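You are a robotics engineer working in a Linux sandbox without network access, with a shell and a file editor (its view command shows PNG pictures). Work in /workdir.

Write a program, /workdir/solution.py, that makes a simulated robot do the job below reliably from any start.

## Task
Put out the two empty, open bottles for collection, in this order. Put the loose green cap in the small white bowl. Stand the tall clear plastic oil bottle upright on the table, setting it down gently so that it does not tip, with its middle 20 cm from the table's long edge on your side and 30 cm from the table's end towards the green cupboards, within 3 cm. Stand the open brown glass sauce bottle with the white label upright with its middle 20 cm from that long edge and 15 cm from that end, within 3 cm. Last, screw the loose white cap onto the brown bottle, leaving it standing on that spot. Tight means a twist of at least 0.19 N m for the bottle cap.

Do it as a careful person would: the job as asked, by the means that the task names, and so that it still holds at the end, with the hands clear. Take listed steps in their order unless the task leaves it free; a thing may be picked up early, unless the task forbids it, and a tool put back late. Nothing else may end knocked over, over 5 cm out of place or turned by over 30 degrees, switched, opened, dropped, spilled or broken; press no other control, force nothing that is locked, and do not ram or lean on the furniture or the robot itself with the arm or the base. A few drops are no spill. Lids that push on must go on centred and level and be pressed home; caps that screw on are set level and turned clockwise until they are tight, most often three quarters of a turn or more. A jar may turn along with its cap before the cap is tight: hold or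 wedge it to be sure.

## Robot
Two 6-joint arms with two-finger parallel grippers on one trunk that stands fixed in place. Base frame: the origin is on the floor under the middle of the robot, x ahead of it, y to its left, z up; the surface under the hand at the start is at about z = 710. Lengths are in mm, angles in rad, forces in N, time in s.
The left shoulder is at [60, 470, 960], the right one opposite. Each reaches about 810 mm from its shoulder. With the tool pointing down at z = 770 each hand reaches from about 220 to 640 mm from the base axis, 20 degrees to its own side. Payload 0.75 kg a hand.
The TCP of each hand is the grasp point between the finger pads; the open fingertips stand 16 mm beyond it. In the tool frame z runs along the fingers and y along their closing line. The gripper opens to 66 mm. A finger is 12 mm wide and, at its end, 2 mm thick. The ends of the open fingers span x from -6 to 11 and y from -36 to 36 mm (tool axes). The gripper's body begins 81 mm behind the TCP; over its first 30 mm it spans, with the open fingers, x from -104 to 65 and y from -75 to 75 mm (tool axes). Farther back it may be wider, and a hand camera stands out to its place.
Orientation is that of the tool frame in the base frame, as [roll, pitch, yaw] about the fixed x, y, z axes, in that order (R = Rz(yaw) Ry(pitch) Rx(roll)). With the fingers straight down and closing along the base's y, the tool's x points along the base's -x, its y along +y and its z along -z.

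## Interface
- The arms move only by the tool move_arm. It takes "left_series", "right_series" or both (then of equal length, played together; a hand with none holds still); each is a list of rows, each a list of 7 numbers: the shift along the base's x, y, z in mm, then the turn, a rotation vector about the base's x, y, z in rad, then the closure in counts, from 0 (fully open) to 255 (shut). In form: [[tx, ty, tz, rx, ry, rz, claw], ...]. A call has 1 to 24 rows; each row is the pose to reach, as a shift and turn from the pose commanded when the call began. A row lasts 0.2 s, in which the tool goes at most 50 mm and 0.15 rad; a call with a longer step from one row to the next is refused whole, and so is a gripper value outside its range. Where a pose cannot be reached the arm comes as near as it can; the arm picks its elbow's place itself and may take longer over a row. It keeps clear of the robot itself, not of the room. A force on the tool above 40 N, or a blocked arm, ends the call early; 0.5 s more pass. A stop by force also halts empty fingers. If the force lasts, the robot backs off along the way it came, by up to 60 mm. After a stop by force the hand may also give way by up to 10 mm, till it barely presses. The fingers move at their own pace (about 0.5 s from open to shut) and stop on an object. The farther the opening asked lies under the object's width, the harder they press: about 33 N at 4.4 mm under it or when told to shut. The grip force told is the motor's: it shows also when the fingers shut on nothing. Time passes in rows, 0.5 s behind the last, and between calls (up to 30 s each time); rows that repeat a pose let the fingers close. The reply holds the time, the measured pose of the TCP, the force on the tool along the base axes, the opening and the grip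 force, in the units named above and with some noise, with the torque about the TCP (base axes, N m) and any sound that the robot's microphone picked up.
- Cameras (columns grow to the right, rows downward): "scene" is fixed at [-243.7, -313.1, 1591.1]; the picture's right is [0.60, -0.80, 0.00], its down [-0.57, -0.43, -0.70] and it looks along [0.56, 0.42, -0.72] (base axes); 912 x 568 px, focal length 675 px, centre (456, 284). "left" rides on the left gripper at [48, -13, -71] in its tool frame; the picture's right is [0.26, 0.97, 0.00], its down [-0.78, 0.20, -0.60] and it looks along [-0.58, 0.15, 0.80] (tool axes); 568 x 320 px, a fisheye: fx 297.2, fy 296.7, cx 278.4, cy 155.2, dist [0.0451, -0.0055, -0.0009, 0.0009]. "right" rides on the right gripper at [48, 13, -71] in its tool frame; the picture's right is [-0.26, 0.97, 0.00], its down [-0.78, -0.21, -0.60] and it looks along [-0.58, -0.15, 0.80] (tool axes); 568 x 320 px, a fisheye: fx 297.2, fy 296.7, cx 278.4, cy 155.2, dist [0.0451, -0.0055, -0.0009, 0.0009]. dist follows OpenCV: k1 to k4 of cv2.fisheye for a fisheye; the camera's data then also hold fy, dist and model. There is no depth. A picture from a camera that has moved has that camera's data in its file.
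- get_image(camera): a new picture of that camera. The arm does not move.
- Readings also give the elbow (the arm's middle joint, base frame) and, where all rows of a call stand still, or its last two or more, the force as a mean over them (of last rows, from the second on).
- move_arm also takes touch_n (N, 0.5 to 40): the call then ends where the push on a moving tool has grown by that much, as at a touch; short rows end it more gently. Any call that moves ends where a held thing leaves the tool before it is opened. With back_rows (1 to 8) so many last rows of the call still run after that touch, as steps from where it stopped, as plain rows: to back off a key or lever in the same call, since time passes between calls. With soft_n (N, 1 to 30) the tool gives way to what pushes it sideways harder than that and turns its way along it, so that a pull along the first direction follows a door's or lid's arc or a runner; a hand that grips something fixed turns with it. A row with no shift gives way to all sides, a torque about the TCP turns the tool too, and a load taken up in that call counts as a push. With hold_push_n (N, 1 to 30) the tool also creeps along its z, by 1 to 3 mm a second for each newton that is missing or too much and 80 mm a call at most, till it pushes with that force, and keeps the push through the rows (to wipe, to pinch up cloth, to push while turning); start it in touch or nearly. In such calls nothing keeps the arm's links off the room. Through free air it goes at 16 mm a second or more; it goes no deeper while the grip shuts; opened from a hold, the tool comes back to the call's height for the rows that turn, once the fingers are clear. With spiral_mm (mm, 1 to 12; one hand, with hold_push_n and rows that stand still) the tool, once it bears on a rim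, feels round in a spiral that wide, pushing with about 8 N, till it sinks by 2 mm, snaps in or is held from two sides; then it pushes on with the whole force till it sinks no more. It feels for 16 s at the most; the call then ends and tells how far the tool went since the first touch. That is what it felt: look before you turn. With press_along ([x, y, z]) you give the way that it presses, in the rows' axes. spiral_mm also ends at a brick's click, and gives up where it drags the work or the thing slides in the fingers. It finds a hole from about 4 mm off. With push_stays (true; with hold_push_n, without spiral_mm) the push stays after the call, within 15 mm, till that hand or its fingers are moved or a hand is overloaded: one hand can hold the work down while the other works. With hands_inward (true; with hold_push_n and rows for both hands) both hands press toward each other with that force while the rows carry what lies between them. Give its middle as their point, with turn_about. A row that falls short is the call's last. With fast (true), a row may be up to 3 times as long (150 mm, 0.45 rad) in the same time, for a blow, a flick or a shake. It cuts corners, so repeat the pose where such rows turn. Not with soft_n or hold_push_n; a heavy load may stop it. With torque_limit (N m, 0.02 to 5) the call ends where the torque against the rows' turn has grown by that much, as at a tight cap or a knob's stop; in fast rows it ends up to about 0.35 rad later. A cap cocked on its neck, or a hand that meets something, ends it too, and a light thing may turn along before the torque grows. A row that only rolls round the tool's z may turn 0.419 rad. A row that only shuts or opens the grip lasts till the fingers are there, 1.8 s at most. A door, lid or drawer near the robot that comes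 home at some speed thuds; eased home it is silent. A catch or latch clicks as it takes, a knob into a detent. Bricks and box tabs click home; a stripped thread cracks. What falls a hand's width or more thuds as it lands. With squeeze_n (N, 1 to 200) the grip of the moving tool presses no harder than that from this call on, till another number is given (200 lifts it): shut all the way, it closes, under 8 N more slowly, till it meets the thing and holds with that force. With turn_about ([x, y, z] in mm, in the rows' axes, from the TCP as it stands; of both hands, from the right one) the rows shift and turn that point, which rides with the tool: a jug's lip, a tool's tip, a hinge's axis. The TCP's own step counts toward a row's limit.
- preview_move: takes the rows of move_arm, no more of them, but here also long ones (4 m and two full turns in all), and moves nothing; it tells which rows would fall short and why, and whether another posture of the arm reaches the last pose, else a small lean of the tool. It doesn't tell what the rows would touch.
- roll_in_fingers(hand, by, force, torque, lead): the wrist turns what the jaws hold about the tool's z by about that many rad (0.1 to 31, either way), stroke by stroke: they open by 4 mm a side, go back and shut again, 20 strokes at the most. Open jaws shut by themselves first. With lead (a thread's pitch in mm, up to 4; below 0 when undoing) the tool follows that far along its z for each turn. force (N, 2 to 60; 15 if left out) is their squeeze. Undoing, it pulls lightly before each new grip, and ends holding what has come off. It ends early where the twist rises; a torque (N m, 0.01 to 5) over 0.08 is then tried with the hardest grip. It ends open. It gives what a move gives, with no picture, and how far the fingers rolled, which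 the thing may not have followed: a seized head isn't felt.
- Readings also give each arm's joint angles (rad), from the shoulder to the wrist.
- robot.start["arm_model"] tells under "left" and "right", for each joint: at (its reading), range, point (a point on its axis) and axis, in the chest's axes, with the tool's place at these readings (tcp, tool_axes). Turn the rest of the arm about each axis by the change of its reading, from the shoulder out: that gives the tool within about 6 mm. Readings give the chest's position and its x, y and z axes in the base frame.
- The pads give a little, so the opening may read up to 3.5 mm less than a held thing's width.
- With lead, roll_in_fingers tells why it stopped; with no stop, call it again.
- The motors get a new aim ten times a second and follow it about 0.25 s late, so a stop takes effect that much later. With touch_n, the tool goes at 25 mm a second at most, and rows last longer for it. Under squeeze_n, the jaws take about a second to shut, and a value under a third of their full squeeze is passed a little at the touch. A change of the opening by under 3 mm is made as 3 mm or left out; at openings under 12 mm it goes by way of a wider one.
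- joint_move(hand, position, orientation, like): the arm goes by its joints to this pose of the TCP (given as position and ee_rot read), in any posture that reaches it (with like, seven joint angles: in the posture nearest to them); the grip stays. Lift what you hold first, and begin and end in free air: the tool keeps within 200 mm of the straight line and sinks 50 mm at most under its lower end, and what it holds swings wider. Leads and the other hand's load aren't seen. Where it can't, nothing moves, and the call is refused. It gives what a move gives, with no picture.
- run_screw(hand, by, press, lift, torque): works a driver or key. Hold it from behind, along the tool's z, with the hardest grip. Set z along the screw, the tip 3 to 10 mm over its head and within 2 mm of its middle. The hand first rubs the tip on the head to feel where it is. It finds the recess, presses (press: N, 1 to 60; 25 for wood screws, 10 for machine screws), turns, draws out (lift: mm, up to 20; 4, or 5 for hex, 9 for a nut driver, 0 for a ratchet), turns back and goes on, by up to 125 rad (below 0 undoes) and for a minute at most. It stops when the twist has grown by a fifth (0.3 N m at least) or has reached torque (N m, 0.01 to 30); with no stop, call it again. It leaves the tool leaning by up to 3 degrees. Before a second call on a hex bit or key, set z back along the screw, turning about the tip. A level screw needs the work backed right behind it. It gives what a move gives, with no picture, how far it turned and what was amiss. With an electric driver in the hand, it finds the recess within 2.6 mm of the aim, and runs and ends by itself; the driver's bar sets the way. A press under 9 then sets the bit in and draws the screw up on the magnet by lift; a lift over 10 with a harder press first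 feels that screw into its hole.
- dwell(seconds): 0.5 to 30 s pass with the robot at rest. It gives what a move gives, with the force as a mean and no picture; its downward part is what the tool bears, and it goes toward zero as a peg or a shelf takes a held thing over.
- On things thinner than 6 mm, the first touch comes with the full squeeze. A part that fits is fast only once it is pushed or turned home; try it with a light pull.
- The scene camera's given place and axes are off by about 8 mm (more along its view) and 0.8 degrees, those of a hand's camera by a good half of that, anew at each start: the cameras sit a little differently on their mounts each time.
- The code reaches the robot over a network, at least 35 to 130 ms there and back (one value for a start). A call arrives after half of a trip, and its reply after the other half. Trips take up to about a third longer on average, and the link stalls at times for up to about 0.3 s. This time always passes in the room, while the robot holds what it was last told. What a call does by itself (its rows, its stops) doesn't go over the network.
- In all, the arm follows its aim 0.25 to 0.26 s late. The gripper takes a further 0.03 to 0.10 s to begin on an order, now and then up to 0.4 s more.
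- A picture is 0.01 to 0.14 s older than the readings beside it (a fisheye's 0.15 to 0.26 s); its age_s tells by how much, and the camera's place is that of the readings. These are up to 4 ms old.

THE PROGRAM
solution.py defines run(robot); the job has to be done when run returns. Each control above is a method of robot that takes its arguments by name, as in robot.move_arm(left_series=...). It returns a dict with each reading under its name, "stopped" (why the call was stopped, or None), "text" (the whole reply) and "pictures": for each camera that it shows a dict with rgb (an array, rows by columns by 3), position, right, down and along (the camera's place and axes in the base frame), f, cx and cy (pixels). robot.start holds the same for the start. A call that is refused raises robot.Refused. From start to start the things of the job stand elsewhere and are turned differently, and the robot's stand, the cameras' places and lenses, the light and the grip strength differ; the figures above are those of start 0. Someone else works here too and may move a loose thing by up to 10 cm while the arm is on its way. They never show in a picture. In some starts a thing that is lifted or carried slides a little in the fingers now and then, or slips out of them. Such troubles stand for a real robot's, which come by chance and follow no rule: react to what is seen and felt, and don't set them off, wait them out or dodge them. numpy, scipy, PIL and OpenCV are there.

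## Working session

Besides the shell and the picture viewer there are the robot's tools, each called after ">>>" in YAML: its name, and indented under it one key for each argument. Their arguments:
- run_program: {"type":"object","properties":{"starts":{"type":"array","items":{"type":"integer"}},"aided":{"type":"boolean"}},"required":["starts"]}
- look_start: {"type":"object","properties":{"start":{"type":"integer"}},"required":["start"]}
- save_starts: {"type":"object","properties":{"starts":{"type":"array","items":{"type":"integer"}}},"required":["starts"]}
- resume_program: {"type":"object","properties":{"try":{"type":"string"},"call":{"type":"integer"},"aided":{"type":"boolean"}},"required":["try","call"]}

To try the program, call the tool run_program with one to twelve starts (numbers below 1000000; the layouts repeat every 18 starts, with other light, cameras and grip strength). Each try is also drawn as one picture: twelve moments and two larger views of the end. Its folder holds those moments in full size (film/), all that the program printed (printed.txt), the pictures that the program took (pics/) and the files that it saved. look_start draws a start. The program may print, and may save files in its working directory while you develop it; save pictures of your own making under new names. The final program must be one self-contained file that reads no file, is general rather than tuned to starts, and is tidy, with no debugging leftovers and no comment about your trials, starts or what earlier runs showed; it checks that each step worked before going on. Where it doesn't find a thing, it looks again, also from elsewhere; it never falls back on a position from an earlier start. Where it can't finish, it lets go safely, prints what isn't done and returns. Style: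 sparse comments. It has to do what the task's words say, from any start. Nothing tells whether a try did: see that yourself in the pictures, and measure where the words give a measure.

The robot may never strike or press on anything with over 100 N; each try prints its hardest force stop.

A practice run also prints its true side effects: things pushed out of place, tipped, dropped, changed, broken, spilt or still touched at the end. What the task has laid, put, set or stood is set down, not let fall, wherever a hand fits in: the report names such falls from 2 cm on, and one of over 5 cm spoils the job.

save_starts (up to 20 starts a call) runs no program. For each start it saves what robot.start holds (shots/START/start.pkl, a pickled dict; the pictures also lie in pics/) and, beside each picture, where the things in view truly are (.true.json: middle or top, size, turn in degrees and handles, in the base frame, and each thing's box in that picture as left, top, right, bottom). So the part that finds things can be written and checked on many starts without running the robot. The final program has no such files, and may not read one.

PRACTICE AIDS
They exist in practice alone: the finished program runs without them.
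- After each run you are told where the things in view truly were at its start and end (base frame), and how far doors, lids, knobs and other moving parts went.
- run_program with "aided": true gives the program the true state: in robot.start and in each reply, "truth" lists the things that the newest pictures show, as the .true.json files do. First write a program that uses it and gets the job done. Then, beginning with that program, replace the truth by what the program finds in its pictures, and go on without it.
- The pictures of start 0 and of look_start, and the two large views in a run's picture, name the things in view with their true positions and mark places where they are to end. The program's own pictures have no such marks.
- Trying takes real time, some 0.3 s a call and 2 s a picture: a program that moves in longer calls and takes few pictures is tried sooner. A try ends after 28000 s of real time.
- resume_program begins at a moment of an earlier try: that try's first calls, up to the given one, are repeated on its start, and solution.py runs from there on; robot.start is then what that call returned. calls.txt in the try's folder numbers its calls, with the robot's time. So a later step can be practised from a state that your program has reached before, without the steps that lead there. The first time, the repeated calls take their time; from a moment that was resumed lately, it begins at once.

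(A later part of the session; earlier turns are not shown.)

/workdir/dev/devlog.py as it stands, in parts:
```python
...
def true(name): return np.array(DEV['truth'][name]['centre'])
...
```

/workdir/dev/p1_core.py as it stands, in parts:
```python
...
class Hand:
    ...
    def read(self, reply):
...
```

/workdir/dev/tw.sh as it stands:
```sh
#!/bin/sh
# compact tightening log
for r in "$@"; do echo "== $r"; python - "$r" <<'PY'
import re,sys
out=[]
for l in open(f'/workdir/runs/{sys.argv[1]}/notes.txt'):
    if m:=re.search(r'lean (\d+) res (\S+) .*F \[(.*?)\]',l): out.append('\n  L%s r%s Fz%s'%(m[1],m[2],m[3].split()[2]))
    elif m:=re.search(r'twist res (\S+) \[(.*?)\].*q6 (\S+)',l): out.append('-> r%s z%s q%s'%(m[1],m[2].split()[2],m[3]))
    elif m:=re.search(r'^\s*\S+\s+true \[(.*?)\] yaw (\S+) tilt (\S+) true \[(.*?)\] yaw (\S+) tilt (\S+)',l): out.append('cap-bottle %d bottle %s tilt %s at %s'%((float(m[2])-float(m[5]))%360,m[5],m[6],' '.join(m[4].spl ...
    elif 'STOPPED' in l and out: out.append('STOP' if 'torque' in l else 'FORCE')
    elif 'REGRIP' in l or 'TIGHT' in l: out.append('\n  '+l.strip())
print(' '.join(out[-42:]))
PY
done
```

>>> run_program:
  starts: [50,51,52,53,54,55]

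```text
start 50: the program ran to its end; ended at 417 s after 300 calls; force stops 0; side effects: none; picture: runs/031_start50/film.png
truly, at the start (base frame, mm): lid middle [252.0, 120.0, 719.0], turned -90.0 degrees; small bowl middle [331.0, 337.0, 732.0], turned 158.0 degrees; sunflower oil bottle middle [502.0, 40.0, 846.0], turned -90.0 degrees; arm mounting strip top [340.0, 400.0, 710.0], turned -90.0 degrees; fish sauce bottle middle [518.0, -185.0, 810.0], turned -17.0 degrees; bottle cap middle [340.0, -190.0, 722.0], turned -90.0 degrees; wooden pestle middle [552.0, 329.0, 851.0], turned -69.0 degrees; wooden mortar middle [532.0, 300.0, 794.0], turned 150.0 degrees; chopping board middle [532.0, 320.0, 729.0], turned -90.0 degrees; non-slip mat middle [529.0, 308.0, 712.0], turned -90.0 degrees
truly, at the end (base frame, mm): lid middle [333.0, 337.0, 726.0], turned -125.0 degrees; small bowl middle [333.0, 338.0, 732.0], turned 149.0 degrees; sunflower oil bottle middle [409.0, 46.0, 846.0], turned -97.0 degrees; arm mounting strip top [340.0, 400.0, 710.0], turned -90.0 degrees; fish sauce bottle middle [407.0, -96.0, 810.0], turned -45.0 degrees; wooden pestle middle [552.0, 329.0, 851.0], turned -69.0 degrees; bottle cap middle [407.0, -96.0, 903.0], turned 56.0 degrees; wooden mortar middle [532.0, 300.0, 794.0], turned 150.0 degrees
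truly, parts that move: dial turns from 0 (shut) to 355 (open) degrees: 0 at the start, 0 to 0 on the way, 0 at the end; kitchen scale tare button slides from 0 (shut) to 2 (open) mm: -0 at the start, -0 to -0 on the way, -0 at the end; gas knob turns from 0 (shut) to 100 (open) degrees: 0 at the start, 0 to 0 on the way, 0 at the end; cartridge cover turns from 0 (shut) to 100 (open) degrees: -0 at the start, -0 to -0 on the way, -0 at the end
All steps are done.

start 51: the program ran to its end; ended at 417 s after 305 calls; force stops 0; side effects: none; picture: runs/031_start51/film.png
truly, at the start (base frame, mm): lid middle [330.0, 120.0, 719.0], turned -90.0 degrees; small bowl middle [336.0, 246.0, 732.0], turned 21.0 degrees; sunflower oil bottle middle [580.0, 40.0, 846.0], turned -90.0 degrees; arm mounting strip top [340.0, 400.0, 710.0], turned -90.0 degrees; fish sauce bottle middle [650.0, -130.0, 810.0], turned -162.0 degrees; bottle cap middle [340.0, -190.0, 722.0], turned -90.0 degrees; wooden pestle middle [630.0, 329.0, 850.0], turned -69.0 degrees; wooden mortar middle [610.0, 300.0, 794.0], turned 150.0 degrees; chopping board middle [610.0, 320.0, 729.0], turned -90.0 degrees
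truly, at the end (base frame, mm): lid middle [338.0, 242.0, 726.0], turned -60.0 degrees; small bowl middle [336.0, 244.0, 732.0], turned 21.0 degrees; sunflower oil bottle middle [406.0, 50.0, 846.0], turned -101.0 degrees; arm mounting strip top [340.0, 400.0, 710.0], turned -90.0 degrees; fish sauce bottle middle [396.0, -102.0, 810.0], turned -166.0 degrees; bottle cap middle [396.0, -102.0, 903.0], turned 175.0 degrees; wooden pestle middle [630.0, 329.0, 850.0], turned -69.0 degrees
truly, parts that move: dial turns from 0 (shut) to 355 (open) degrees: 0 at the start, 0 to 0 on the way, 0 at the end; kitchen scale tare button slides from 0 (shut) to 2 (open) mm: -0 at the start, -0 to -0 on the way, -0 at the end
All steps are done.

start 52: the program ran to its end; ended at 657 s after 445 calls; force stops 0; side effects: none; picture: runs/031_start52/film.png
truly, at the start (base frame, mm): lid middle [280.0, 70.0, 719.0], turned -90.0 degrees; small bowl middle [287.0, 287.0, 732.0], turned 63.0 degrees; sunflower oil bottle middle [530.0, -10.0, 846.0], turned -90.0 degrees; arm mounting strip top [290.0, 350.0, 710.0], turned -90.0 degrees; fish sauce bottle middle [497.0, -219.0, 810.0], turned 19.0 degrees; bottle cap middle [290.0, -240.0, 722.0], turned -90.0 degrees; wooden pestle middle [580.0, 279.0, 850.0], turned -69.0 degrees
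truly, at the end (base frame, mm): lid middle [290.0, 286.0, 726.0], turned -91.0 degrees; small bowl middle [289.0, 287.0, 732.0], turned 62.0 degrees; sunflower oil bottle middle [355.0, 5.0, 847.0], turned -76.0 degrees; arm mounting strip top [290.0, 350.0, 710.0], turned -90.0 degrees; fish sauce bottle middle [352.0, -146.0, 810.0], turned 44.0 degrees; bottle cap middle [352.0, -146.0, 902.0], turned 73.0 degrees; wooden pestle middle [580.0, 279.0, 850.0], turned -69.0 degrees; gas knob middle [459.0, 638.0, 761.0], turned to 0.0 degrees (shut 0.0, open 100.0)
truly, parts that move: dial turns from 0 (shut) to 355 (open) degrees: 0 at the start, 0 to 0 on the way, 0 at the end; gas knob turns from 0 (shut) to 100 (open) degrees: 0 at the start, 0 to 0 on the way, 0 at the end; cartridge cover turns from 0 (shut) to 100 (open) degrees: -0 at the start, -0 to -0 on the way, -0 at the end
Trouble: the sauce bottle has slid in the fingers.
Trouble: the sauce bottle has slid in the fingers.
All steps are done.

start 53: the program ran to its end; ended at 435 s after 324 calls; force stops 0; side effects: none; picture: runs/031_start53/film.png
truly, at the start (base frame, mm): lid middle [330.0, 20.0, 719.0], turned -90.0 degrees; small bowl middle [344.0, 248.0, 732.0], turned -120.0 degrees; sunflower oil bottle middle [580.0, -60.0, 846.0], turned -90.0 degrees; arm mounting strip top [340.0, 300.0, 710.0], turned -90.0 degrees; fish sauce bottle middle [605.0, -297.0, 810.0], turned 15.0 degrees; wooden pestle middle [630.0, 229.0, 850.0], turned -69.0 degrees; bottle cap middle [340.0, -290.0, 722.0], turned -90.0 degrees; wooden mortar middle [610.0, 200.0, 794.0], turned 150.0 degrees; chopping board middle [610.0, 220.0, 729.0], turned -90.0 degrees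; non-slip mat middle [607.0, 208.0, 712.0], turned -90.0 degrees
truly, at the end (base frame, mm): lid middle [347.0, 247.0, 726.0], turned -68.0 degrees; small bowl middle [344.0, 247.0, 732.0], turned -120.0 degrees; sunflower oil bottle middle [396.0, -44.0, 846.0], turned -75.0 degrees; arm mounting strip top [340.0, 300.0, 710.0], turned -90.0 degrees; fish sauce bottle middle [399.0, -197.0, 810.0], turned 50.0 degrees; bottle cap middle [399.0, -197.0, 903.0], turned -178.0 degrees; gas knob middle [509.0, 588.0, 761.0], turned to 0.0 degrees (shut 0.0, open 100.0)
truly, parts that move: gas knob turns from 0 (shut) to 100 (open) degrees: 0 at the start, 0 to 0 on the way, 0 at the end; dial turns from 0 (shut) to 355 (open) degrees: 0 at the start, 0 to 0 on the way, 0 at the end
All steps are done.

start 54: the program ran to its end; ended at 411 s after 303 calls; force stops 0; side effects: none; picture: runs/031_start54/film.png
truly, at the start (base frame, mm): lid middle [330.0, 120.0, 719.0], turned -90.0 degrees; small bowl middle [426.0, 255.0, 732.0], turned -165.0 degrees; sunflower oil bottle middle [580.0, 40.0, 846.0], turned -90.0 degrees; arm mounting strip top [340.0, 400.0, 710.0], turned -90.0 degrees; fish sauce bottle middle [599.0, -207.0, 810.0], turned 111.0 degrees; bottle cap middle [340.0, -190.0, 722.0], turned -90.0 degrees; wooden pestle middle [630.0, 329.0, 850.0], turned -69.0 degrees; wooden mortar middle [610.0, 300.0, 794.0], turned 150.0 degrees; chopping board middle [610.0, 320.0, 729.0], turned -90.0 degrees
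truly, at the end (base frame, mm): lid middle [430.0, 255.0, 726.0], turned -79.0 degrees; small bowl middle [428.0, 255.0, 732.0], turned -165.0 degrees; sunflower oil bottle middle [401.0, 49.0, 846.0], turned -100.0 degrees; arm mounting strip top [340.0, 400.0, 710.0], turned -90.0 degrees; fish sauce bottle middle [406.0, -98.0, 810.0], turned 131.0 degrees; bottle cap middle [406.0, -98.0, 903.0], turned 100.0 degrees; wooden pestle middle [630.0, 329.0, 850.0], turned -69.0 degrees
truly, parts that move: dial turns from 0 (shut) to 355 (open) degrees: 0 at the start, 0 to 0 on the way, 0 at the end; kitchen scale tare button slides from 0 (shut) to 2 (open) mm: -0 at the start, -0 to -0 on the way, -0 at the end; gas knob turns from 0 (shut) to 100 (open) degrees: 0 at the start, 0 to 0 on the way, 0 at the end
All steps are done.

start 55: the program ran to its end; ended at 445 s after 307 calls; force stops 0; side effects: none; picture: runs/031_start55/film.png
truly, at the start (base frame, mm): lid middle [238.0, 120.0, 719.0], turned -90.0 degrees; small bowl middle [274.0, 199.0, 732.0], turned -94.0 degrees; sunflower oil bottle middle [488.0, 40.0, 846.0], turned -90.0 degrees; arm mounting strip top [340.0, 400.0, 710.0], turned -90.0 degrees; fish sauce bottle middle [534.0, -181.0, 810.0], turned -104.0 degrees; bottle cap middle [340.0, -190.0, 722.0], turned -90.0 degrees; wooden pestle middle [538.0, 329.0, 851.0], turned -69.0 degrees; wooden mortar middle [518.0, 300.0, 794.0], turned 150.0 degrees
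truly, at the end (base frame, mm): lid middle [273.0, 199.0, 726.0], turned 168.0 degrees; small bowl middle [274.0, 199.0, 732.0], turned -92.0 degrees; sunflower oil bottle middle [404.0, 46.0, 846.0], turned -96.0 degrees; arm mounting strip top [340.0, 400.0, 710.0], turned -90.0 degrees; fish sauce bottle middle [404.0, -101.0, 810.0], turned -90.0 degrees; bottle cap middle [404.0, -101.0, 903.0], turned 112.0 degrees; wooden pestle middle [538.0, 329.0, 851.0], turned -69.0 degrees; wooden mortar middle [518.0, 300.0, 794.0], turned 150.0 degrees
truly, parts that move: dial turns from 0 (shut) to 355 (open) degrees: 0 at the start, 0 to 0 on the way, 0 at the end; kitchen scale tare button slides from 0 (shut) to 2 (open) mm: -0 at the start, -0 to -0 on the way, -0 at the end
All steps are done.
```

View /workdir/runs/031_start52/film.png

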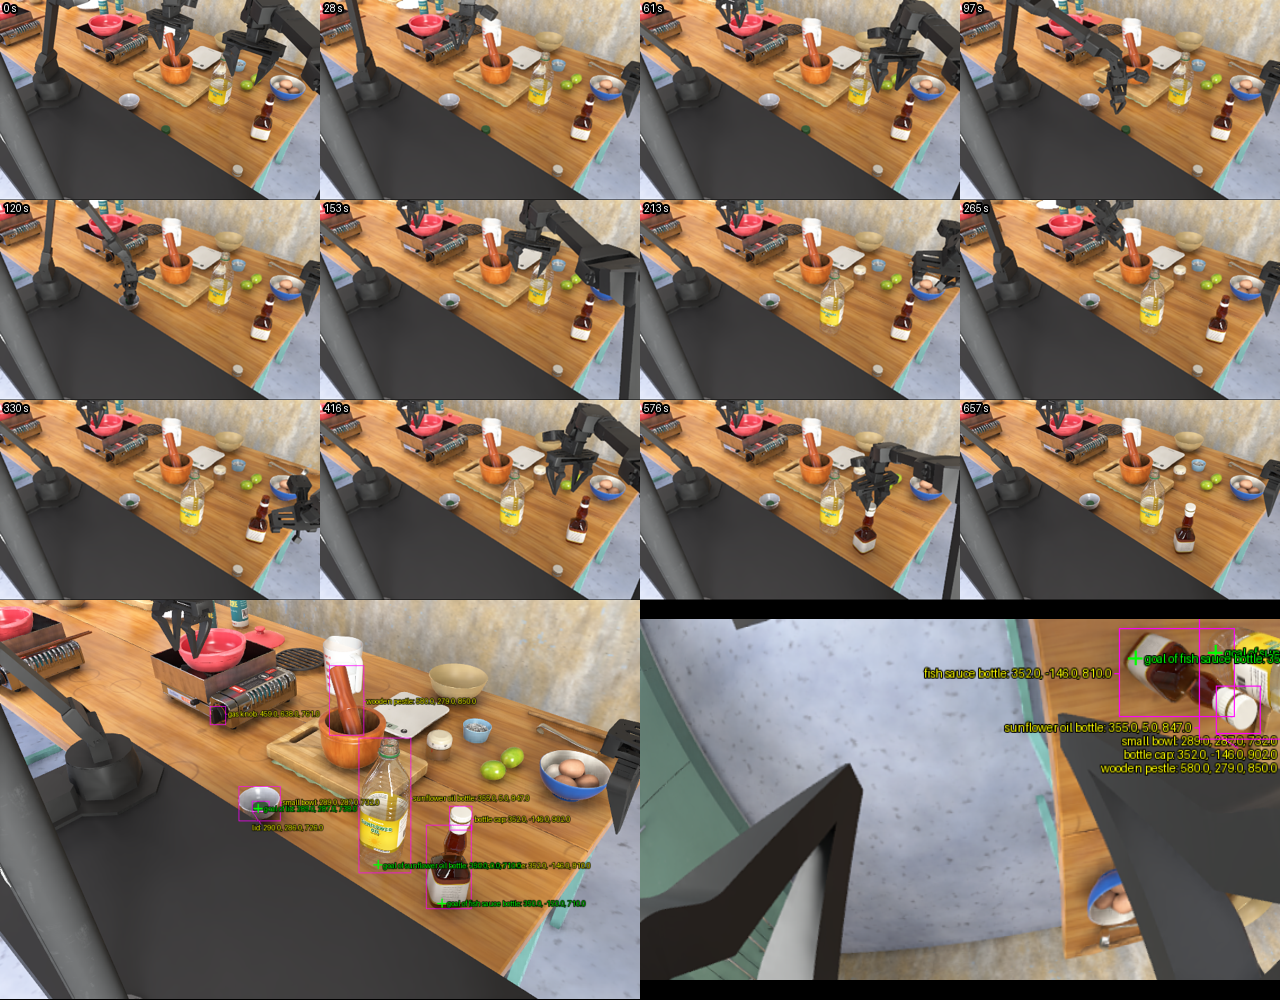

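```bash
cd /workdir/runs; cat > ../dev/seatcall.py <<'E'
import sys,glob
for d in sorted(sum([glob.glob(f'/workdir/runs/{r}_start*') for r in sys.argv[1:]],[])):
    calls=[l.split() for l in open(d+'/calls.txt') if l.split()[0].isdigit()]
    k=max(i for i,c in enumerate(calls) if c[3]=='joint_move')
    seq=''.join({'move_arm':'m','get_image':'P','joint_move':'J'}.get(c[3],'?') for c in calls[k:])
    j=seq.index('P'+'m'*14) if 'P'+'m'*14 in seq else None
    print(d.split('/')[-1], calls[k+j][0] if j else None, seq)
E
python ../dev/seatcall.py 030 031
```

```text
030_start44 262 JmmPmmPmmmmPmmmmmmmPmPmmPmmmmmmmmmmmmmmmmmmmmmmmmmmmmmmmmmmmmmmmmmmmmmmmmmmmPmmPmPmmPmPmPmPmPm
030_start45 246 JmmPmmPmPmmmmmmmmmmmmmmmmmmmmmmmmmmmmmmmmmmPmmmPmPmPmPmmPmPmmPmPm
030_start46 254 JmmPmmPmPmmmmmmmmmmmmmmmmmmmmmmmmmmmmmmmmmmmmmmmmmmmmmmmmPmmmPmPmmPmmPmmPmmPmm
030_start47 255 JmmPmPmPmmmmmmmmmmmmmmmmmmmmmmmmmmmmmmmmmmmmmmmmmmmmmmmmmmPmmmPmPmmmmmmmPmmmmPmPmmPmmPmmPmPmPmm
030_start48 284 JmmPmmPmmmPmmmmmmmmmmmmmmmmmmmmmmmmmmmmmmmmmmmmmmmmmmmmmmmmmmmmmPmmmPmPmPmPmmPmmPmPmm
030_start49 237 JmmPmmPmPmmmmmmmmmmmmmmmmmmmmmmmmmmmmmmmmmmmmmmmmPmmPmPmmPmmPmPmPm
031_start50 240 JmmPmmPmmPmmmmmmmmmmmmmmmmmmmmmmmmmmmmmmmmmmmmmmmPmmmPmPmmPmmPmPmmPmPm
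031_start51 245 JmmmPmmPmPmmmmmmmmmmmmmmmmmmmmmmmmmmmmmmmmmmmmmmmmmPmmmPmPmPmPmmPmPmPm
031_start52 373 JmmPmPmPmmmmmmmmmmmmmmmmmmmmmmmmmmmmmmmmmmmmmmmmmmmmmmmmmmPmmmPmPmmPmmPmPmmPmPmm
031_start53 257 JmmmPmmPmmPmmmmmmmmmmmmmmmmmmmmmmmmmmmmmmmmmmmmmmmmmmmmmmmmmPmmPmPmPmPmmPmmPmm
031_start54 247 JmmPmmPmmPmmmmmmmmmmmmmmmmmmmmmmmmmmmmmmmmmmmPmmmPmPmPmPmmPmPmPmPm
031_start55 247 JmmPmmPmmPmmmmmmmmmmmmmmmmmmmmmmmmmmmmmmmmmmmmmmmmmmPmmPmPmmPmmPmPmmPm
```

```bash
cd /workdir; printf 'def run(robot):\n    robot.get_image(camera="right")\n' > solution.py
```

```text
(no output)
```

>>> resume_program:
  try: "030_start45"
  call: 246

```text
start 45: the program ran to its end; ended at 338 s after 1 calls; force stops 0; side effects: sauce/cap is still touched; picture: runs/032_start45/film.png
truly, at the start (base frame, mm): lid middle [244.0, 120.0, 719.0], turned -90.0 degrees; small bowl middle [311.0, 318.0, 732.0], turned -5.0 degrees; sunflower oil bottle middle [494.0, 40.0, 846.0], turned -90.0 degrees; arm mounting strip top [340.0, 400.0, 710.0], turned -90.0 degrees; fish sauce bottle middle [538.0, -163.0, 810.0], turned 38.0 degrees; wooden pestle middle [544.0, 329.0, 851.0], turned -69.0 degrees; wooden mortar middle [524.0, 300.0, 794.0], turned 150.0 degrees; bottle cap middle [340.0, -190.0, 722.0], turned -90.0 degrees; chopping board middle [524.0, 320.0, 729.0], turned -90.0 degrees; non-slip mat middle [521.0, 308.0, 712.0], turned -90.0 degrees
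truly, at the end (base frame, mm): lid middle [314.0, 314.0, 726.0], turned -107.0 degrees; small bowl middle [311.0, 317.0, 732.0], turned 3.0 degrees; sunflower oil bottle middle [406.0, 47.0, 846.0], turned -96.0 degrees; arm mounting strip top [340.0, 400.0, 710.0], turned -90.0 degrees; fish sauce bottle middle [405.0, -103.0, 810.0], turned 64.0 degrees; bottle cap middle [404.0, -104.0, 932.0], turned 24.0 degrees; wooden pestle middle [544.0, 329.0, 851.0], turned -69.0 degrees; wooden mortar middle [524.0, 300.0, 794.0], turned 150.0 degrees
truly, parts that move: dial turns from 0 (shut) to 355 (open) degrees: 0 at the start, 0 to 0 on the way, 0 at the end; kitchen scale tare button slides from 0 (shut) to 2 (open) mm: -0 at the start, -0 to -0 on the way, -0 at the end; gas knob turns from 0 (shut) to 100 (open) degrees: 0 at the start, 0 to 0 on the way, 0 at the end; cartridge cover turns from 0 (shut) to 100 (open) degrees: -0 at the start, -0 to -0 on the way, -0 at the end
```

```bash
cd /workdir; cp dev/final_v030.py solution.py; dev/tw.sh 028_start38 028_start39 028_start13; ls dev | tr '\n' ' '; ls runs | sed 's/_start.*//' | uniq -c | tr '\n' ' '
```

```text
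== 028_start38

  L17 r0.08 Fz11. -> r0.10 z917.5 q-1.555 cap-bottle 216 bottle 86 tilt 0 at 401. -50. 
  L17 r0.03 Fz10.3 -> r0.05 z916.9 q-0.354 cap-bottle 148 bottle 85 tilt 0 at 401. -49. 
  L17 r0.05 Fz15.7 -> r0.09 z915.7 q0.840 cap-bottle 81 bottle 83 tilt 0 at 401. -48. 
  L23 r0.01 Fz22.2 -> r0.07 z915.4 q1.433 cap-bottle 48 bottle 82 tilt 0 at 400. -48. 
  L23 r0.02 Fz23.7 STOP -> r-0.08 z914.8 q1.937 cap-bottle 25 bottle 76 tilt 0 at 400. -50. 
  L23 r-0.09 Fz27.6 STOP -> r-0.10 z914.7 q1.972 cap-bottle 21 bottle 78 tilt 0 at 400. -50. 
  380.4 TIGHT True turned 4.72 true cap angle 264
== 028_start39

  L17 r0.05 Fz18.8 -> r0.06 z910.2 q-1.559 cap-bottle 0 bottle -75 tilt 1 at 455. -150. 
  L17 r0.06 Fz15.1 -> r0.04 z909.8 q-0.358 cap-bottle 291 bottle -76 tilt 1 at 454. -150. 
  L17 r0.04 Fz16.1 -> r0.09 z908.6 q0.840 cap-bottle 222 bottle -75 tilt 1 at 454. -150. 
  L23 r-0.03 Fz21.6 -> r0.12 z907.8 q1.428 cap-bottle 188 bottle -75 tilt 1 at 454. -150. 
  L23 r-0.02 Fz23.1 -> r0.22 z907. q2.016 cap-bottle 176 bottle -96 tilt 1 at 452. -152. 
  L23 r0.08 Fz22.3 -> r0.36 z906.6 q2.590 cap-bottle 169 bottle -122 tilt 0 at 452. -149. 
  L23 r0.02 Fz22.4 STOP -> r-0.06 z906.3 q2.683 cap-bottle 165 bottle -123 tilt 0 at 453. -148. 
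  390.8 TIGHT True turned 5.43 true cap angle 263
== 028_start13

  L17 r0.07 Fz17.7 -> r0.16 z915.9 q-1.567 cap-bottle 93 bottle -55 tilt 0 at 404. -94. 
  L17 r0.05 Fz18.5 -> r0.15 z914.5 q-0.377 cap-bottle 24 bottle -55 tilt 0 at 404. -94. 
  L17 r0.06 Fz18.3 -> r0.15 z913.4 q0.817 cap-bottle 316 bottle -55 tilt 0 at 404. -95. 
  L23 r0.11 Fz27.1 -> r0.17 z912.5 q1.410 cap-bottle 282 bottle -55 tilt 0 at 403. -95. 
  L23 r0.09 Fz24.8 STOP -> r-0.11 z912.4 q1.902 cap-bottle 260 bottle -61 tilt 0 at 403. -96. 
  L23 r-0.06 Fz21.9 STOP -> r-0.10 z912.3 q2.061 cap-bottle 260 bottle -70 tilt 0 at 402. -98. 
  526.5 TIGHT True turned 4.82 true cap angle 262
base.py boxfit.py c1.py c10.py c11.py c12.py c13.py c14.py c15.py c16.py c17.py c18.py c19.py c2.py c20.py c21.py c22.py c3.py c4.py c5.py c6.py c7.py c8.py c9.py cam.py cov.py devjob.py devlog.py e1.py e2.py e3.py e4.py e5.py e6.py ed.py final_v030.py fing.py hooks.py lg.sh mk.sh off.py p1_core.py p1_core_v020.py p1_core_v025.py p1_core_v1.py p2_see.py p2_see_v020.py p2_see_v025.py p3_job.py p3_job_v020.py p3_job_v025.py sc.py seatcall.py sfm.py sid.py sm.sh tips.py tw.sh v1.py v2.py v3.py v4.py v5.py v6.py v7.py v8.py       8 020       1 021       1 022       1 023       1 024       6 025       6 026       8 027       6 028       6 029       6 030       6 031       1 032 
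```

```bash
cd /workdir; cat dev/devlog.py dev/devjob.py; cat dev/mk.sh; python - <<'E'
import json,glob
f=sorted(glob.glob('/workdir/shots/*/pics/*right*.true.json'))[:1] or sorted(glob.glob('/workdir/shots/*/*.true.json'))[:1]
print(f); print(open(f[0]).read()[:1500])
E
```

```text
# ======== dev only
import pickle, time
np.set_printoptions(precision=1, suppress=True, linewidth=170)
DEV = dict(views=[], truth=None, f=None, robot=None, t=0)
def note(*a):
    if DEV['f'] is None: DEV['f'] = open('notes.txt', 'w')
    print('%6.1f' % DEV['t'], *a, file=DEV['f'], flush=True)
_look, _read = Hand.look, Hand.read
def _dev_look(self):
    r = self.robot.get_image(camera=self.side)
    pic = r['pictures'][self.side]
    DEV['views'].append(dict(side=self.side, pic=pic, q=self.q, opening=self.opening, truth=r.get('truth'), t=DEV['t'],
                             je=self.joint_error.copy(), me=self.mount_error.copy(), n=self.robot._n))
    if r.get('truth'): DEV['truth'].update({t['name']: t for t in r['truth']})
    return View(self, pic)
def _dev_read(self, reply):
    DEV['t'] = reply['time']; DEV['reply'] = reply
    if DEV['truth'] is None: DEV['truth'] = {}
    if reply.get('truth'): DEV['truth'].update({t['name']: t for t in reply['truth']})
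    if reply.get('stopped'): note('STOPPED', self.side, reply['stopped'])
    extra = [l for l in reply['text'].split('\n') if not l.startswith(('left_', 'right_', 'time', 'chest', 'left joints', 'right joints', 'stops so far', 'stopped in', 'head pan'))]
    if extra: note('TEXT', extra)
    return _read(self, reply)
Hand.look, Hand.read = _dev_look, _dev_read
def dump(robot):
    pickle.dump(dict(views=DEV['views'], start=dict(robot.start)), open('log.pkl', 'wb'))
def true(name): return np.array(DEV['truth'][name]['centre'])
def resume(robot, run):
    d = pickle.load(open(f'/workdir/runs/{run}/log.pkl', 'rb'))
    now = robot.start
    robot.start = d['start']
    hands = Hand(robot, 'left'), Hand(robot, 'right')
    reply = robot.dwell(seconds=0.5)
    for h in hands:
        View(h, d['start']['pictures'][h.side])
        v = [v for v in d['views'] if v['side'] == h.side][-1]
        h.joint_error, h.mount_error = v['je'], v['me']
        h.read(reply); h.claw = 255 if reply[h.side + '_grasp_force'] > 3 else int(255 * (1 - h.opening / 66))
    return hands
def tr(*names):
    return ' '.join('%s %s y%.0f t%d' % (n[:6], np.array(DEV['truth'][n]['centre']).astype(int), DEV['truth'][n]['yaw'], DEV['truth'][n]['tilt']) for n in names)
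def st(h, tag, p=None): note(tag, h.p, '' if p is None else h.p - p, 'F', h.force, 'T', (h.torque * 100).round(), 'w', h.opening, 'q6 %.3f' % h.q[5])
NAMES = {'green cap': ('lid', 9), 'white bowl': ('small bowl', 22), 'oil bottle': ('sunflower oil bottle', 136), 'sauce bottle': ('fish sauce bottle', 100), 'white cap': ('bottle cap', 12), 'mortar': ('wooden mortar', 84), 'capped sauce bottle': ('fish sauce bottle', 100)}
def tfoot(shape):
    n, h = NAMES[shape.name]; h += 181 * (shape is SEATED_CAP); t = (DEV['truth'] or {}).get(n)
    if t is None: return np.full(3, np.nan)
    return np.array(t['centre']) - [0, 0, h]
def tinfo(shape):
    t = (DEV['truth'] or {}).get(NAMES[shape.name][0])
    return '' if t is None else 'true %s yaw %.0f tilt %.0f' % (np.array(t['centre']), t['yaw'], t['tilt'])
def wrap(cls, name, after):
    f = getattr(cls, name)
    def g(self, *a, **k):
        try: r = f(self, *a, **k)
        except Exception as e:
            if not getattr(e, 'noted', 0): e.noted = 1; note('EXC', name, repr(e), 'call', self.robot._n)
            raise
        after(self, r, *a, **k); return r
    setattr(cls, name, g)
def _feet(s): return ' | '.join('%s %s e%s' % (k.name[:7], v[:2].round(), (v - tfoot(k))[:2].round()) for k, v in s.feet.items())
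wrap(Job, 'get_bearings', lambda s, r: note('BEARINGS', s.corner[0], 'yaw %.2f' % np.degrees(s.corner[1][0, 1]), _feet(s)))
wrap(Job, 'in_place', lambda s, r, w: note('IN_PLACE', r, [x.name for x in w], 'call', s.robot._n))
wrap(Job, 'search', lambda s, r: note('SEARCHED', 'call', s.robot._n, _feet(s)))
wrap(Job, 'regrip', lambda s, r, h: note('REGRIPPED', 'call', s.robot._n))
def _rel():
    T = DEV['truth']
    return T['bottle cap']['yaw'] - T['fish sauce bottle']['yaw'] if T else np.nan
def _seated(s, r, h, R):
    if h.robot.start.get('truth'): h.look(); DEV['rel0'] = _rel(); note('SEATED', tinfo(WHITE_CAP), tinfo(SAUCE))
wrap(Job, 'seat_cap', _seated)
wrap(Job, 'tighten', lambda s, r, h: note('TIGHT', r, 'turned %.2f' % s.turned, 'true cap angle %.0f' % ((DEV.get('rel0', np.nan) - _rel()) % 360)))
wrap(Job, 'screw_on', lambda s, r: None)
wrap(Job, 'spot', lambda s, r, shape, view, foot, *a, **k: note('  spot v%d' % (len(DEV['views']) - 1), shape.name, r, 'err', None if r is None else r - tfoot(shape), 'fit', DEV.get('agree'), tinfo(shape)))
wrap(Job, 'plan', lambda s, r, shape, goal, *b: note('PLAN', shape.name, r[0].side, 'lean %.2f' % -np.arcsin(r[1][2, 0]), 'headings %.2f %.2f' % tuple(np.arctan2(-R[0, 1], R[1, 1]) for R in r[1:])))
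wrap(Job, 'route', lambda s, r, *a: note('ROUTE', [tuple(int(x) for x in f) for f, _ in r]))
wrap(Job, 'check_hold', lambda s, r, h, *a: note('  hold v%d' % (len(DEV['views']) - 1), s.held.name, 'pt', s.grasp, 'w', h.opening, 'foot', s.seen_foot(h), 'err', s.seen_foot(h) - tfoot(s.held), 'fit', DEV.get('agree'), tinfo(s.held)))
wrap(Job, 'take', lambda s, r, h, shape, *a: note('TOOK', shape.name, 'call', s.robot._n))
wrap(Job, 'lower', lambda s, r, h, foot: note('LOWERED %.1f' % r, h.p, 'F', h.force, 'call', s.robot._n))
wrap(Job, 'let_go', lambda s, r, h, *a, **k: note('RELEASED', 'call', s.robot._n))
wrap(Job, 'recover', lambda s, r: note('RECOVERED', 'call', s.robot._n))
wrap(Hand, 'lean_on', lambda s, r, n: st(s, '  lean %d res %.2f' % (n, s.resistance())))
def _after_play(h, r, poses, **k):
    if 'torque_limit' in k:
        st(h, '  twist res %.2f' % h.resistance())
        if h.robot.start.get('truth'): h.look(); note('     ', tinfo(WHITE_CAP), tinfo(SAUCE))
wrap(Hand, 'play', _after_play)
wrap(Job, 'find_neck', lambda s, r, h, v: note('  neck', s.feet[SAUCE][:2], 'fit', DEV.get('agree'), 'cap-neck', (s.foot_in(s.active) - s.feet[SAUCE]), 'true', tfoot(WHITE_CAP) - tfoot(SAUCE)))
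wrap(Job, 'find_all', lambda s, r, v: note('FIND_ALL missing', [x.name for x in r]))
_fit = fit_edges
def fit_edges(*a, **k):
    r = _fit(*a, **k); DEV['agree'] = round(float(r[2]), 2)
    if k.get('tips'): note('  tip %.1f deg' % np.degrees(np.linalg.norm(r[1][:2])))
    return r
_calibrate = calibrate
def calibrate(hands, views):
    r = _calibrate(hands, views); note('misfit %.2f' % r); return r
_run = run
def run(robot):
    try: _run(robot)
    finally: note('END call', robot._n, 'cpu %.0f' % time.process_time(), 'MB %d' % (__import__('resource').getrusage(0).ru_maxrss // 1024)); dump(robot)
#!/bin/sh
cd /workdir/dev; cat p1_core.py p2_see.py p3_job.py devlog.py devjob.py "$@" > ../solution.py; python -c "import ast;ast.parse(open('/workdir/solution.py').read())"
['/workdir/shots/0/pics/000_right.true.json']
{"time_s": 0.0, "things": [{"name": "lid", "centre": [330.0, 120.0, 719.0], "size": [37.0, 37.0, 18.0], "yaw": -90.0, "tilt": 0, "foot_top_z": [710.0, 728.0], "box": [450, -36, 482, -5]}, {"name": "small bowl", "centre": [426.0, 255.0, 732.0], "size": [90.0, 90.0, 45.0], "yaw": -165.0, "tilt": 0, "foot_top_z": [710.0, 755.0], "box": [505, 6, 561, 73]}, {"name": "sunflower oil bottle", "centre": [580.0, 40.0, 846.0], "size": [80.0, 80.0, 273.0], "yaw": -90.0, "tilt": 0, "foot_top_z": [710.0, 983.0]}, {"name": "arm mounting strip", "top": [340.0, 400.0, 710.0], "size": [1200.0, 260.0], "yaw": -90.0}, {"name": "fish sauce bottle", "centre": [599.0, -207.0, 810.0], "size": [69.0, 69.0, 200.0], "yaw": 111.0, "tilt": 0, "foot_top_z": [710.0, 910.0], "box": [265, 127, 310, 233]}, {"name": "bottle cap", "centre": [340.0, -190.0, 722.0], "size": [32.0, 32.0, 24.0], "yaw": -90.0, "tilt": 0, "foot_top_z": [710.0, 734.0], "box": [256, -7, 280, 18]}, {"name": "wooden mortar",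 "centre": [610.0, 300.0, 794.0], "size": [156.0, 152.0, 103.0], "yaw": 150.0, "tilt": 0, "foot_top_z": [743.0, 846.0]}, {"name": "wooden pestle", "centre": [630.0, 329.0, 850.0], "size": [46.0, 45.0, 224.0], "yaw": -69.0, "tilt": 49, "foot_top_z": [753.0, 948.0]}]}
```

>>> run_program:
  starts: [1056,2057,3058,4059,5060,6061]

```text
start 1056: the program ran to its end; ended at 602 s after 382 calls; force stops 0; side effects: none; picture: runs/033_start1056/film.png
truly, at the start (base frame, mm): lid middle [306.0, 70.0, 719.0], turned -90.0 degrees; small bowl middle [316.0, 264.0, 732.0], turned 31.0 degrees; sunflower oil bottle middle [556.0, -10.0, 846.0], turned -90.0 degrees; arm mounting strip top [390.0, 350.0, 710.0], turned -90.0 degrees; fish sauce bottle middle [543.0, -125.0, 810.0], turned -150.0 degrees; wooden pestle middle [606.0, 279.0, 851.0], turned -69.0 degrees; wooden mortar middle [586.0, 250.0, 794.0], turned 150.0 degrees; bottle cap middle [390.0, -240.0, 722.0], turned -90.0 degrees; chopping board middle [586.0, 270.0, 729.0], turned -90.0 degrees; non-slip mat middle [583.0, 258.0, 712.0], turned -90.0 degrees
truly, at the end (base frame, mm): lid middle [318.0, 264.0, 726.0], turned -67.0 degrees; small bowl middle [317.0, 264.0, 732.0], turned 31.0 degrees; sunflower oil bottle middle [449.0, 1.0, 846.0], turned -83.0 degrees; arm mounting strip top [390.0, 350.0, 710.0], turned -90.0 degrees; fish sauce bottle middle [443.0, -148.0, 810.0], turned 79.0 degrees; bottle cap middle [443.0, -148.0, 903.0], turned -44.0 degrees; wooden pestle middle [606.0, 279.0, 851.0], turned -69.0 degrees
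truly, parts that move: gas knob turns from 0 (shut) to 100 (open) degrees: 0 at the start, 0 to 0 on the way, 0 at the end; dial turns from 0 (shut) to 355 (open) degrees: 0 at the start, 0 to 0 on the way, 0 at the end; kitchen scale tare button slides from 0 (shut) to 2 (open) mm: -0 at the start, -0 to -0 on the way, -0 at the end
All steps are done.

start 2057: the program ran to its end; ended at 556 s after 396 calls; force stops 0; side effects: none; picture: runs/033_start2057/film.png
truly, at the start (base frame, mm): lid middle [330.0, 120.0, 719.0], turned -90.0 degrees; small bowl middle [367.0, 310.0, 732.0], turned -20.0 degrees; sunflower oil bottle middle [580.0, 40.0, 846.0], turned -90.0 degrees; arm mounting strip top [340.0, 400.0, 710.0], turned -90.0 degrees; fish sauce bottle middle [620.0, -141.0, 810.0], turned -28.0 degrees; bottle cap middle [340.0, -190.0, 722.0], turned -90.0 degrees; wooden pestle middle [630.0, 329.0, 850.0], turned -69.0 degrees; wooden mortar middle [610.0, 300.0, 794.0], turned 150.0 degrees
truly, at the end (base frame, mm): lid middle [370.0, 308.0, 726.0], turned -52.0 degrees; small bowl middle [368.0, 309.0, 732.0], turned -20.0 degrees; sunflower oil bottle middle [402.0, 50.0, 846.0], turned -100.0 degrees; arm mounting strip top [340.0, 400.0, 710.0], turned -90.0 degrees; fish sauce bottle middle [398.0, -100.0, 810.0], turned -109.0 degrees; bottle cap middle [398.0, -100.0, 903.0], turned 18.0 degrees; wooden pestle middle [630.0, 329.0, 850.0], turned -69.0 degrees
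truly, parts that move: dial turns from 0 (shut) to 355 (open) degrees: 0 at the start, 0 to 0 on the way, 0 at the end; gas knob turns from 0 (shut) to 100 (open) degrees: 0 at the start, 0 to 0 on the way, 0 at the end; kitchen scale tare button slides from 0 (shut) to 2 (open) mm: -0 at the start, -0 to -0 on the way, -0 at the end
Trouble: the sauce bottle has slid in the fingers.
All steps are done.

start 3058: the program ran to its end; ended at 481 s after 344 calls; force stops 0; side effects: none; picture: runs/033_start3058/film.png
truly, at the start (base frame, mm): lid middle [280.0, 70.0, 719.0], turned -90.0 degrees; small bowl middle [287.0, 287.0, 732.0], turned 63.0 degrees; sunflower oil bottle middle [530.0, -10.0, 846.0], turned -90.0 degrees; arm mounting strip top [290.0, 350.0, 710.0], turned -90.0 degrees; fish sauce bottle middle [497.0, -219.0, 810.0], turned 19.0 degrees; bottle cap middle [290.0, -240.0, 722.0], turned -90.0 degrees; wooden pestle middle [580.0, 279.0, 850.0], turned -69.0 degrees
truly, at the end (base frame, mm): lid middle [288.0, 286.0, 726.0], turned -89.0 degrees; small bowl middle [288.0, 286.0, 732.0], turned 64.0 degrees; sunflower oil bottle middle [354.0, 3.0, 846.0], turned -77.0 degrees; arm mounting strip top [290.0, 350.0, 710.0], turned -90.0 degrees; fish sauce bottle middle [356.0, -150.0, 810.0], turned -5.0 degrees; bottle cap middle [356.0, -150.0, 903.0], turned 49.0 degrees; wooden pestle middle [580.0, 279.0, 850.0], turned -69.0 degrees
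truly, parts that move: dial turns from 0 (shut) to 355 (open) degrees: 0 at the start, 0 to 0 on the way, 0 at the end; gas knob turns from 0 (shut) to 100 (open) degrees: 0 at the start, 0 to 0 on the way, 0 at the end
All steps are done.

start 4059: the program ran to its end; ended at 421 s after 292 calls; force stops 0; side effects: none; picture: runs/033_start4059/film.png
truly, at the start (base frame, mm): lid middle [244.0, 120.0, 719.0], turned -90.0 degrees; small bowl middle [311.0, 318.0, 732.0], turned -5.0 degrees; sunflower oil bottle middle [494.0, 40.0, 846.0], turned -90.0 degrees; arm mounting strip top [340.0, 400.0, 710.0], turned -90.0 degrees; fish sauce bottle middle [538.0, -163.0, 810.0], turned 38.0 degrees; wooden pestle middle [544.0, 329.0, 851.0], turned -69.0 degrees; wooden mortar middle [524.0, 300.0, 794.0], turned 150.0 degrees; bottle cap middle [340.0, -190.0, 722.0], turned -90.0 degrees; chopping board middle [524.0, 320.0, 729.0], turned -90.0 degrees; non-slip mat middle [521.0, 308.0, 712.0], turned -90.0 degrees
truly, at the end (base frame, mm): lid middle [309.0, 319.0, 726.0], turned -114.0 degrees; small bowl middle [308.0, 319.0, 732.0], turned -1.0 degrees; sunflower oil bottle middle [404.0, 48.0, 846.0], turned -96.0 degrees; arm mounting strip top [340.0, 400.0, 710.0], turned -90.0 degrees; fish sauce bottle middle [396.0, -99.0, 810.0], turned 35.0 degrees; wooden pestle middle [544.0, 329.0, 851.0], turned -69.0 degrees; bottle cap middle [396.0, -99.0, 903.0], turned 170.0 degrees; wooden mortar middle [524.0, 300.0, 794.0], turned 150.0 degrees
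truly, parts that move: dial turns from 0 (shut) to 355 (open) degrees: 0 at the start, 0 to 0 on the way, 0 at the end; kitchen scale tare button slides from 0 (shut) to 2 (open) mm: -0 at the start, -0 to -0 on the way, -0 at the end; gas knob turns from 0 (shut) to 100 (open) degrees: 0 at the start, 0 to 0 on the way, 0 at the end; cartridge cover turns from 0 (shut) to 100 (open) degrees: -0 at the start, -0 to -0 on the way, -0 at the end
All steps are done.

start 5060: the program ran to its end; ended at 401 s after 288 calls; force stops 0; side effects: none; picture: runs/033_start5060/film.png
truly, at the start (base frame, mm): lid middle [330.0, 170.0, 719.0], turned -90.0 degrees; small bowl middle [422.0, 242.0, 732.0], turned 161.0 degrees; sunflower oil bottle middle [580.0, 90.0, 846.0], turned -90.0 degrees; arm mounting strip top [340.0, 450.0, 710.0], turned -90.0 degrees; fish sauce bottle middle [488.0, -48.0, 810.0], turned 79.0 degrees; bottle cap middle [340.0, -140.0, 722.0], turned -90.0 degrees; wooden pestle middle [630.0, 379.0, 850.0], turned -69.0 degrees; wooden mortar middle [610.0, 350.0, 794.0], turned 150.0 degrees
truly, at the end (base frame, mm): lid middle [423.0, 238.0, 726.0], turned -132.0 degrees; small bowl middle [422.0, 241.0, 732.0], turned 160.0 degrees; sunflower oil bottle middle [405.0, 98.0, 846.0], turned -101.0 degrees; arm mounting strip top [340.0, 450.0, 710.0], turned -90.0 degrees; fish sauce bottle middle [400.0, -51.0, 810.0], turned 80.0 degrees; bottle cap middle [400.0, -51.0, 903.0], turned 105.0 degrees; wooden pestle middle [630.0, 379.0, 850.0], turned -69.0 degrees
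truly, parts that move: dial turns from 0 (shut) to 355 (open) degrees: 0 at the start, 0 to 0 on the way, 0 at the end
All steps are done.

start 6061: the program ran to its end; ended at 415 s after 295 calls; force stops 0; side effects: none; picture: runs/033_start6061/film.png
truly, at the start (base frame, mm): lid middle [330.0, 120.0, 719.0], turned -90.0 degrees; small bowl middle [422.0, 260.0, 732.0], turned -113.0 degrees; sunflower oil bottle middle [580.0, 40.0, 846.0], turned -90.0 degrees; arm mounting strip top [340.0, 400.0, 710.0], turned -90.0 degrees; fish sauce bottle middle [492.0, -89.0, 810.0], turned -62.0 degrees; bottle cap middle [340.0, -190.0, 722.0], turned -90.0 degrees; wooden pestle middle [630.0, 329.0, 850.0], turned -69.0 degrees; wooden mortar middle [610.0, 300.0, 794.0], turned 150.0 degrees; chopping board middle [610.0, 320.0, 729.0], turned -90.0 degrees; non-slip mat middle [607.0, 308.0, 712.0], turned -90.0 degrees
truly, at the end (base frame, mm): lid middle [425.0, 259.0, 726.0], turned -80.0 degrees; small bowl middle [423.0, 260.0, 732.0], turned -114.0 degrees; sunflower oil bottle middle [401.0, 44.0, 846.0], turned -102.0 degrees; arm mounting strip top [340.0, 400.0, 710.0], turned -90.0 degrees; fish sauce bottle middle [399.0, -95.0, 810.0], turned -68.0 degrees; bottle cap middle [399.0, -95.0, 903.0], turned -180.0 degrees; wooden pestle middle [630.0, 329.0, 850.0], turned -69.0 degrees
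truly, parts that move: dial turns from 0 (shut) to 355 (open) degrees: 0 at the start, 0 to 0 on the way, 0 at the end; kitchen scale tare button slides from 0 (shut) to 2 (open) mm: -0 at the start, -0 to -0 on the way, -0 at the end; gas knob turns from 0 (shut) to 100 (open) degrees: 0 at the start, 0 to 0 on the way, 0 at the end
All steps are done.
```

```bash
cd /workdir; python dev/seatcall.py 033; printf 'def run(robot):\n    robot.get_image(camera="right")\n' > solution.py
```

```text
033_start1056 280 JmmPmPmPmmmmmmmmmmmmmmmmmmmmmmmmmmmmmmmmmmmmmmmmmmmmmmmmmmmPmmPmPmmmmmmmmmmmmmmmmmmmmmmPmmmPmPmPmPmPmmPmmPmPmm
033_start2057 311 JmmPmmPmPmmmmmmmmmmmmmmmmmmmmmmmmmmmmmmmmmmmmmmmmmmPmmPmPmmmmmmmmmmmmmmmmmPmmmPmPmmPmmPmPmPmPm
033_start3058 257 JmmPmPmPmmmmmmmmmmmmmmmmmmmmmmmmmmmmmmmmmmmmmmmmmmmmmmmmmmPmPmPmmmmmmmmmmPmmmmPmPmPmmPmPmmPmPmm
033_start4059 235 JmmmPmPmPmmmmmmmmmmmmmmmmmmmmmmmmmmmmmmmmmmmmPmmmPmPmmPmmPmPmmPmPm
033_start5060 235 JmmPmmPmmPmmmmmmmmmmmmmmmmmmmmmmmmmmmmmmmmmmmmmPmmPmPmmPmPmPmPm
033_start6061 240 JmmmPmmPmPmmmmmmmmmmmmmmmmmmmmmmmmmmmmmmmmmmmPmmmPmPmmPmmPmPmPmPm
```

>>> resume_program:
  try: "033_start1056"
  call: 280

```text
start 1056: the program ran to its end; ended at 430 s after 1 calls; force stops 0; side effects: sauce/cap is still touched; sauce/cap does not stay where it was left; picture: runs/034_start1056/film.png
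truly, at the start (base frame, mm): lid middle [306.0, 70.0, 719.0], turned -90.0 degrees; small bowl middle [316.0, 264.0, 732.0], turned 31.0 degrees; sunflower oil bottle middle [556.0, -10.0, 846.0], turned -90.0 degrees; arm mounting strip top [390.0, 350.0, 710.0], turned -90.0 degrees; fish sauce bottle middle [543.0, -125.0, 810.0], turned -150.0 degrees; wooden pestle middle [606.0, 279.0, 851.0], turned -69.0 degrees; wooden mortar middle [586.0, 250.0, 794.0], turned 150.0 degrees; bottle cap middle [390.0, -240.0, 722.0], turned -90.0 degrees; chopping board middle [586.0, 270.0, 729.0], turned -90.0 degrees; non-slip mat middle [583.0, 258.0, 712.0], turned -90.0 degrees
truly, at the end (base frame, mm): lid middle [318.0, 264.0, 726.0], turned -67.0 degrees; small bowl middle [317.0, 264.0, 732.0], turned 31.0 degrees; sunflower oil bottle middle [449.0, 1.0, 846.0], turned -83.0 degrees; arm mounting strip top [390.0, 350.0, 710.0], turned -90.0 degrees; fish sauce bottle middle [453.0, -149.0, 810.0], turned -135.0 degrees; bottle cap middle [454.0, -150.0, 936.0], turned 7.0 degrees; wooden pestle middle [606.0, 279.0, 851.0], turned -69.0 degrees
truly, parts that move: gas knob turns from 0 (shut) to 100 (open) degrees: 0 at the start, 0 to 0 on the way, 0 at the end; dial turns from 0 (shut) to 355 (open) degrees: 0 at the start, 0 to 0 on the way, 0 at the end; kitchen scale tare button slides from 0 (shut) to 2 (open) mm: -0 at the start, -0 to -0 on the way, -0 at the end
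```

>>> resume_program:
  try: "033_start2057"
  call: 311

```text
start 2057: the program ran to its end; ended at 413 s after 1 calls; force stops 0; side effects: sauce/cap is still touched; picture: runs/035_start2057/film.png
truly, at the start (base frame, mm): lid middle [330.0, 120.0, 719.0], turned -90.0 degrees; small bowl middle [367.0, 310.0, 732.0], turned -20.0 degrees; sunflower oil bottle middle [580.0, 40.0, 846.0], turned -90.0 degrees; arm mounting strip top [340.0, 400.0, 710.0], turned -90.0 degrees; fish sauce bottle middle [620.0, -141.0, 810.0], turned -28.0 degrees; bottle cap middle [340.0, -190.0, 722.0], turned -90.0 degrees; wooden pestle middle [630.0, 329.0, 850.0], turned -69.0 degrees; wooden mortar middle [610.0, 300.0, 794.0], turned 150.0 degrees
truly, at the end (base frame, mm): lid middle [370.0, 308.0, 726.0], turned -52.0 degrees; small bowl middle [368.0, 309.0, 732.0], turned -20.0 degrees; sunflower oil bottle middle [402.0, 50.0, 846.0], turned -100.0 degrees; arm mounting strip top [340.0, 400.0, 710.0], turned -90.0 degrees; fish sauce bottle middle [403.0, -99.0, 810.0], turned 3.0 degrees; bottle cap middle [403.0, -100.0, 934.0], turned 32.0 degrees; wooden pestle middle [630.0, 329.0, 850.0], turned -69.0 degrees
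truly, parts that move: dial turns from 0 (shut) to 355 (open) degrees: 0 at the start, 0 to 0 on the way, 0 at the end; gas knob turns from 0 (shut) to 100 (open) degrees: 0 at the start, 0 to 0 on the way, 0 at the end; kitchen scale tare button slides from 0 (shut) to 2 (open) mm: -0 at the start, -0 to -0 on the way, -0 at the end
```

```bash
cd /workdir; cp dev/final_v030.py solution.py
```

```text
(no output)
```

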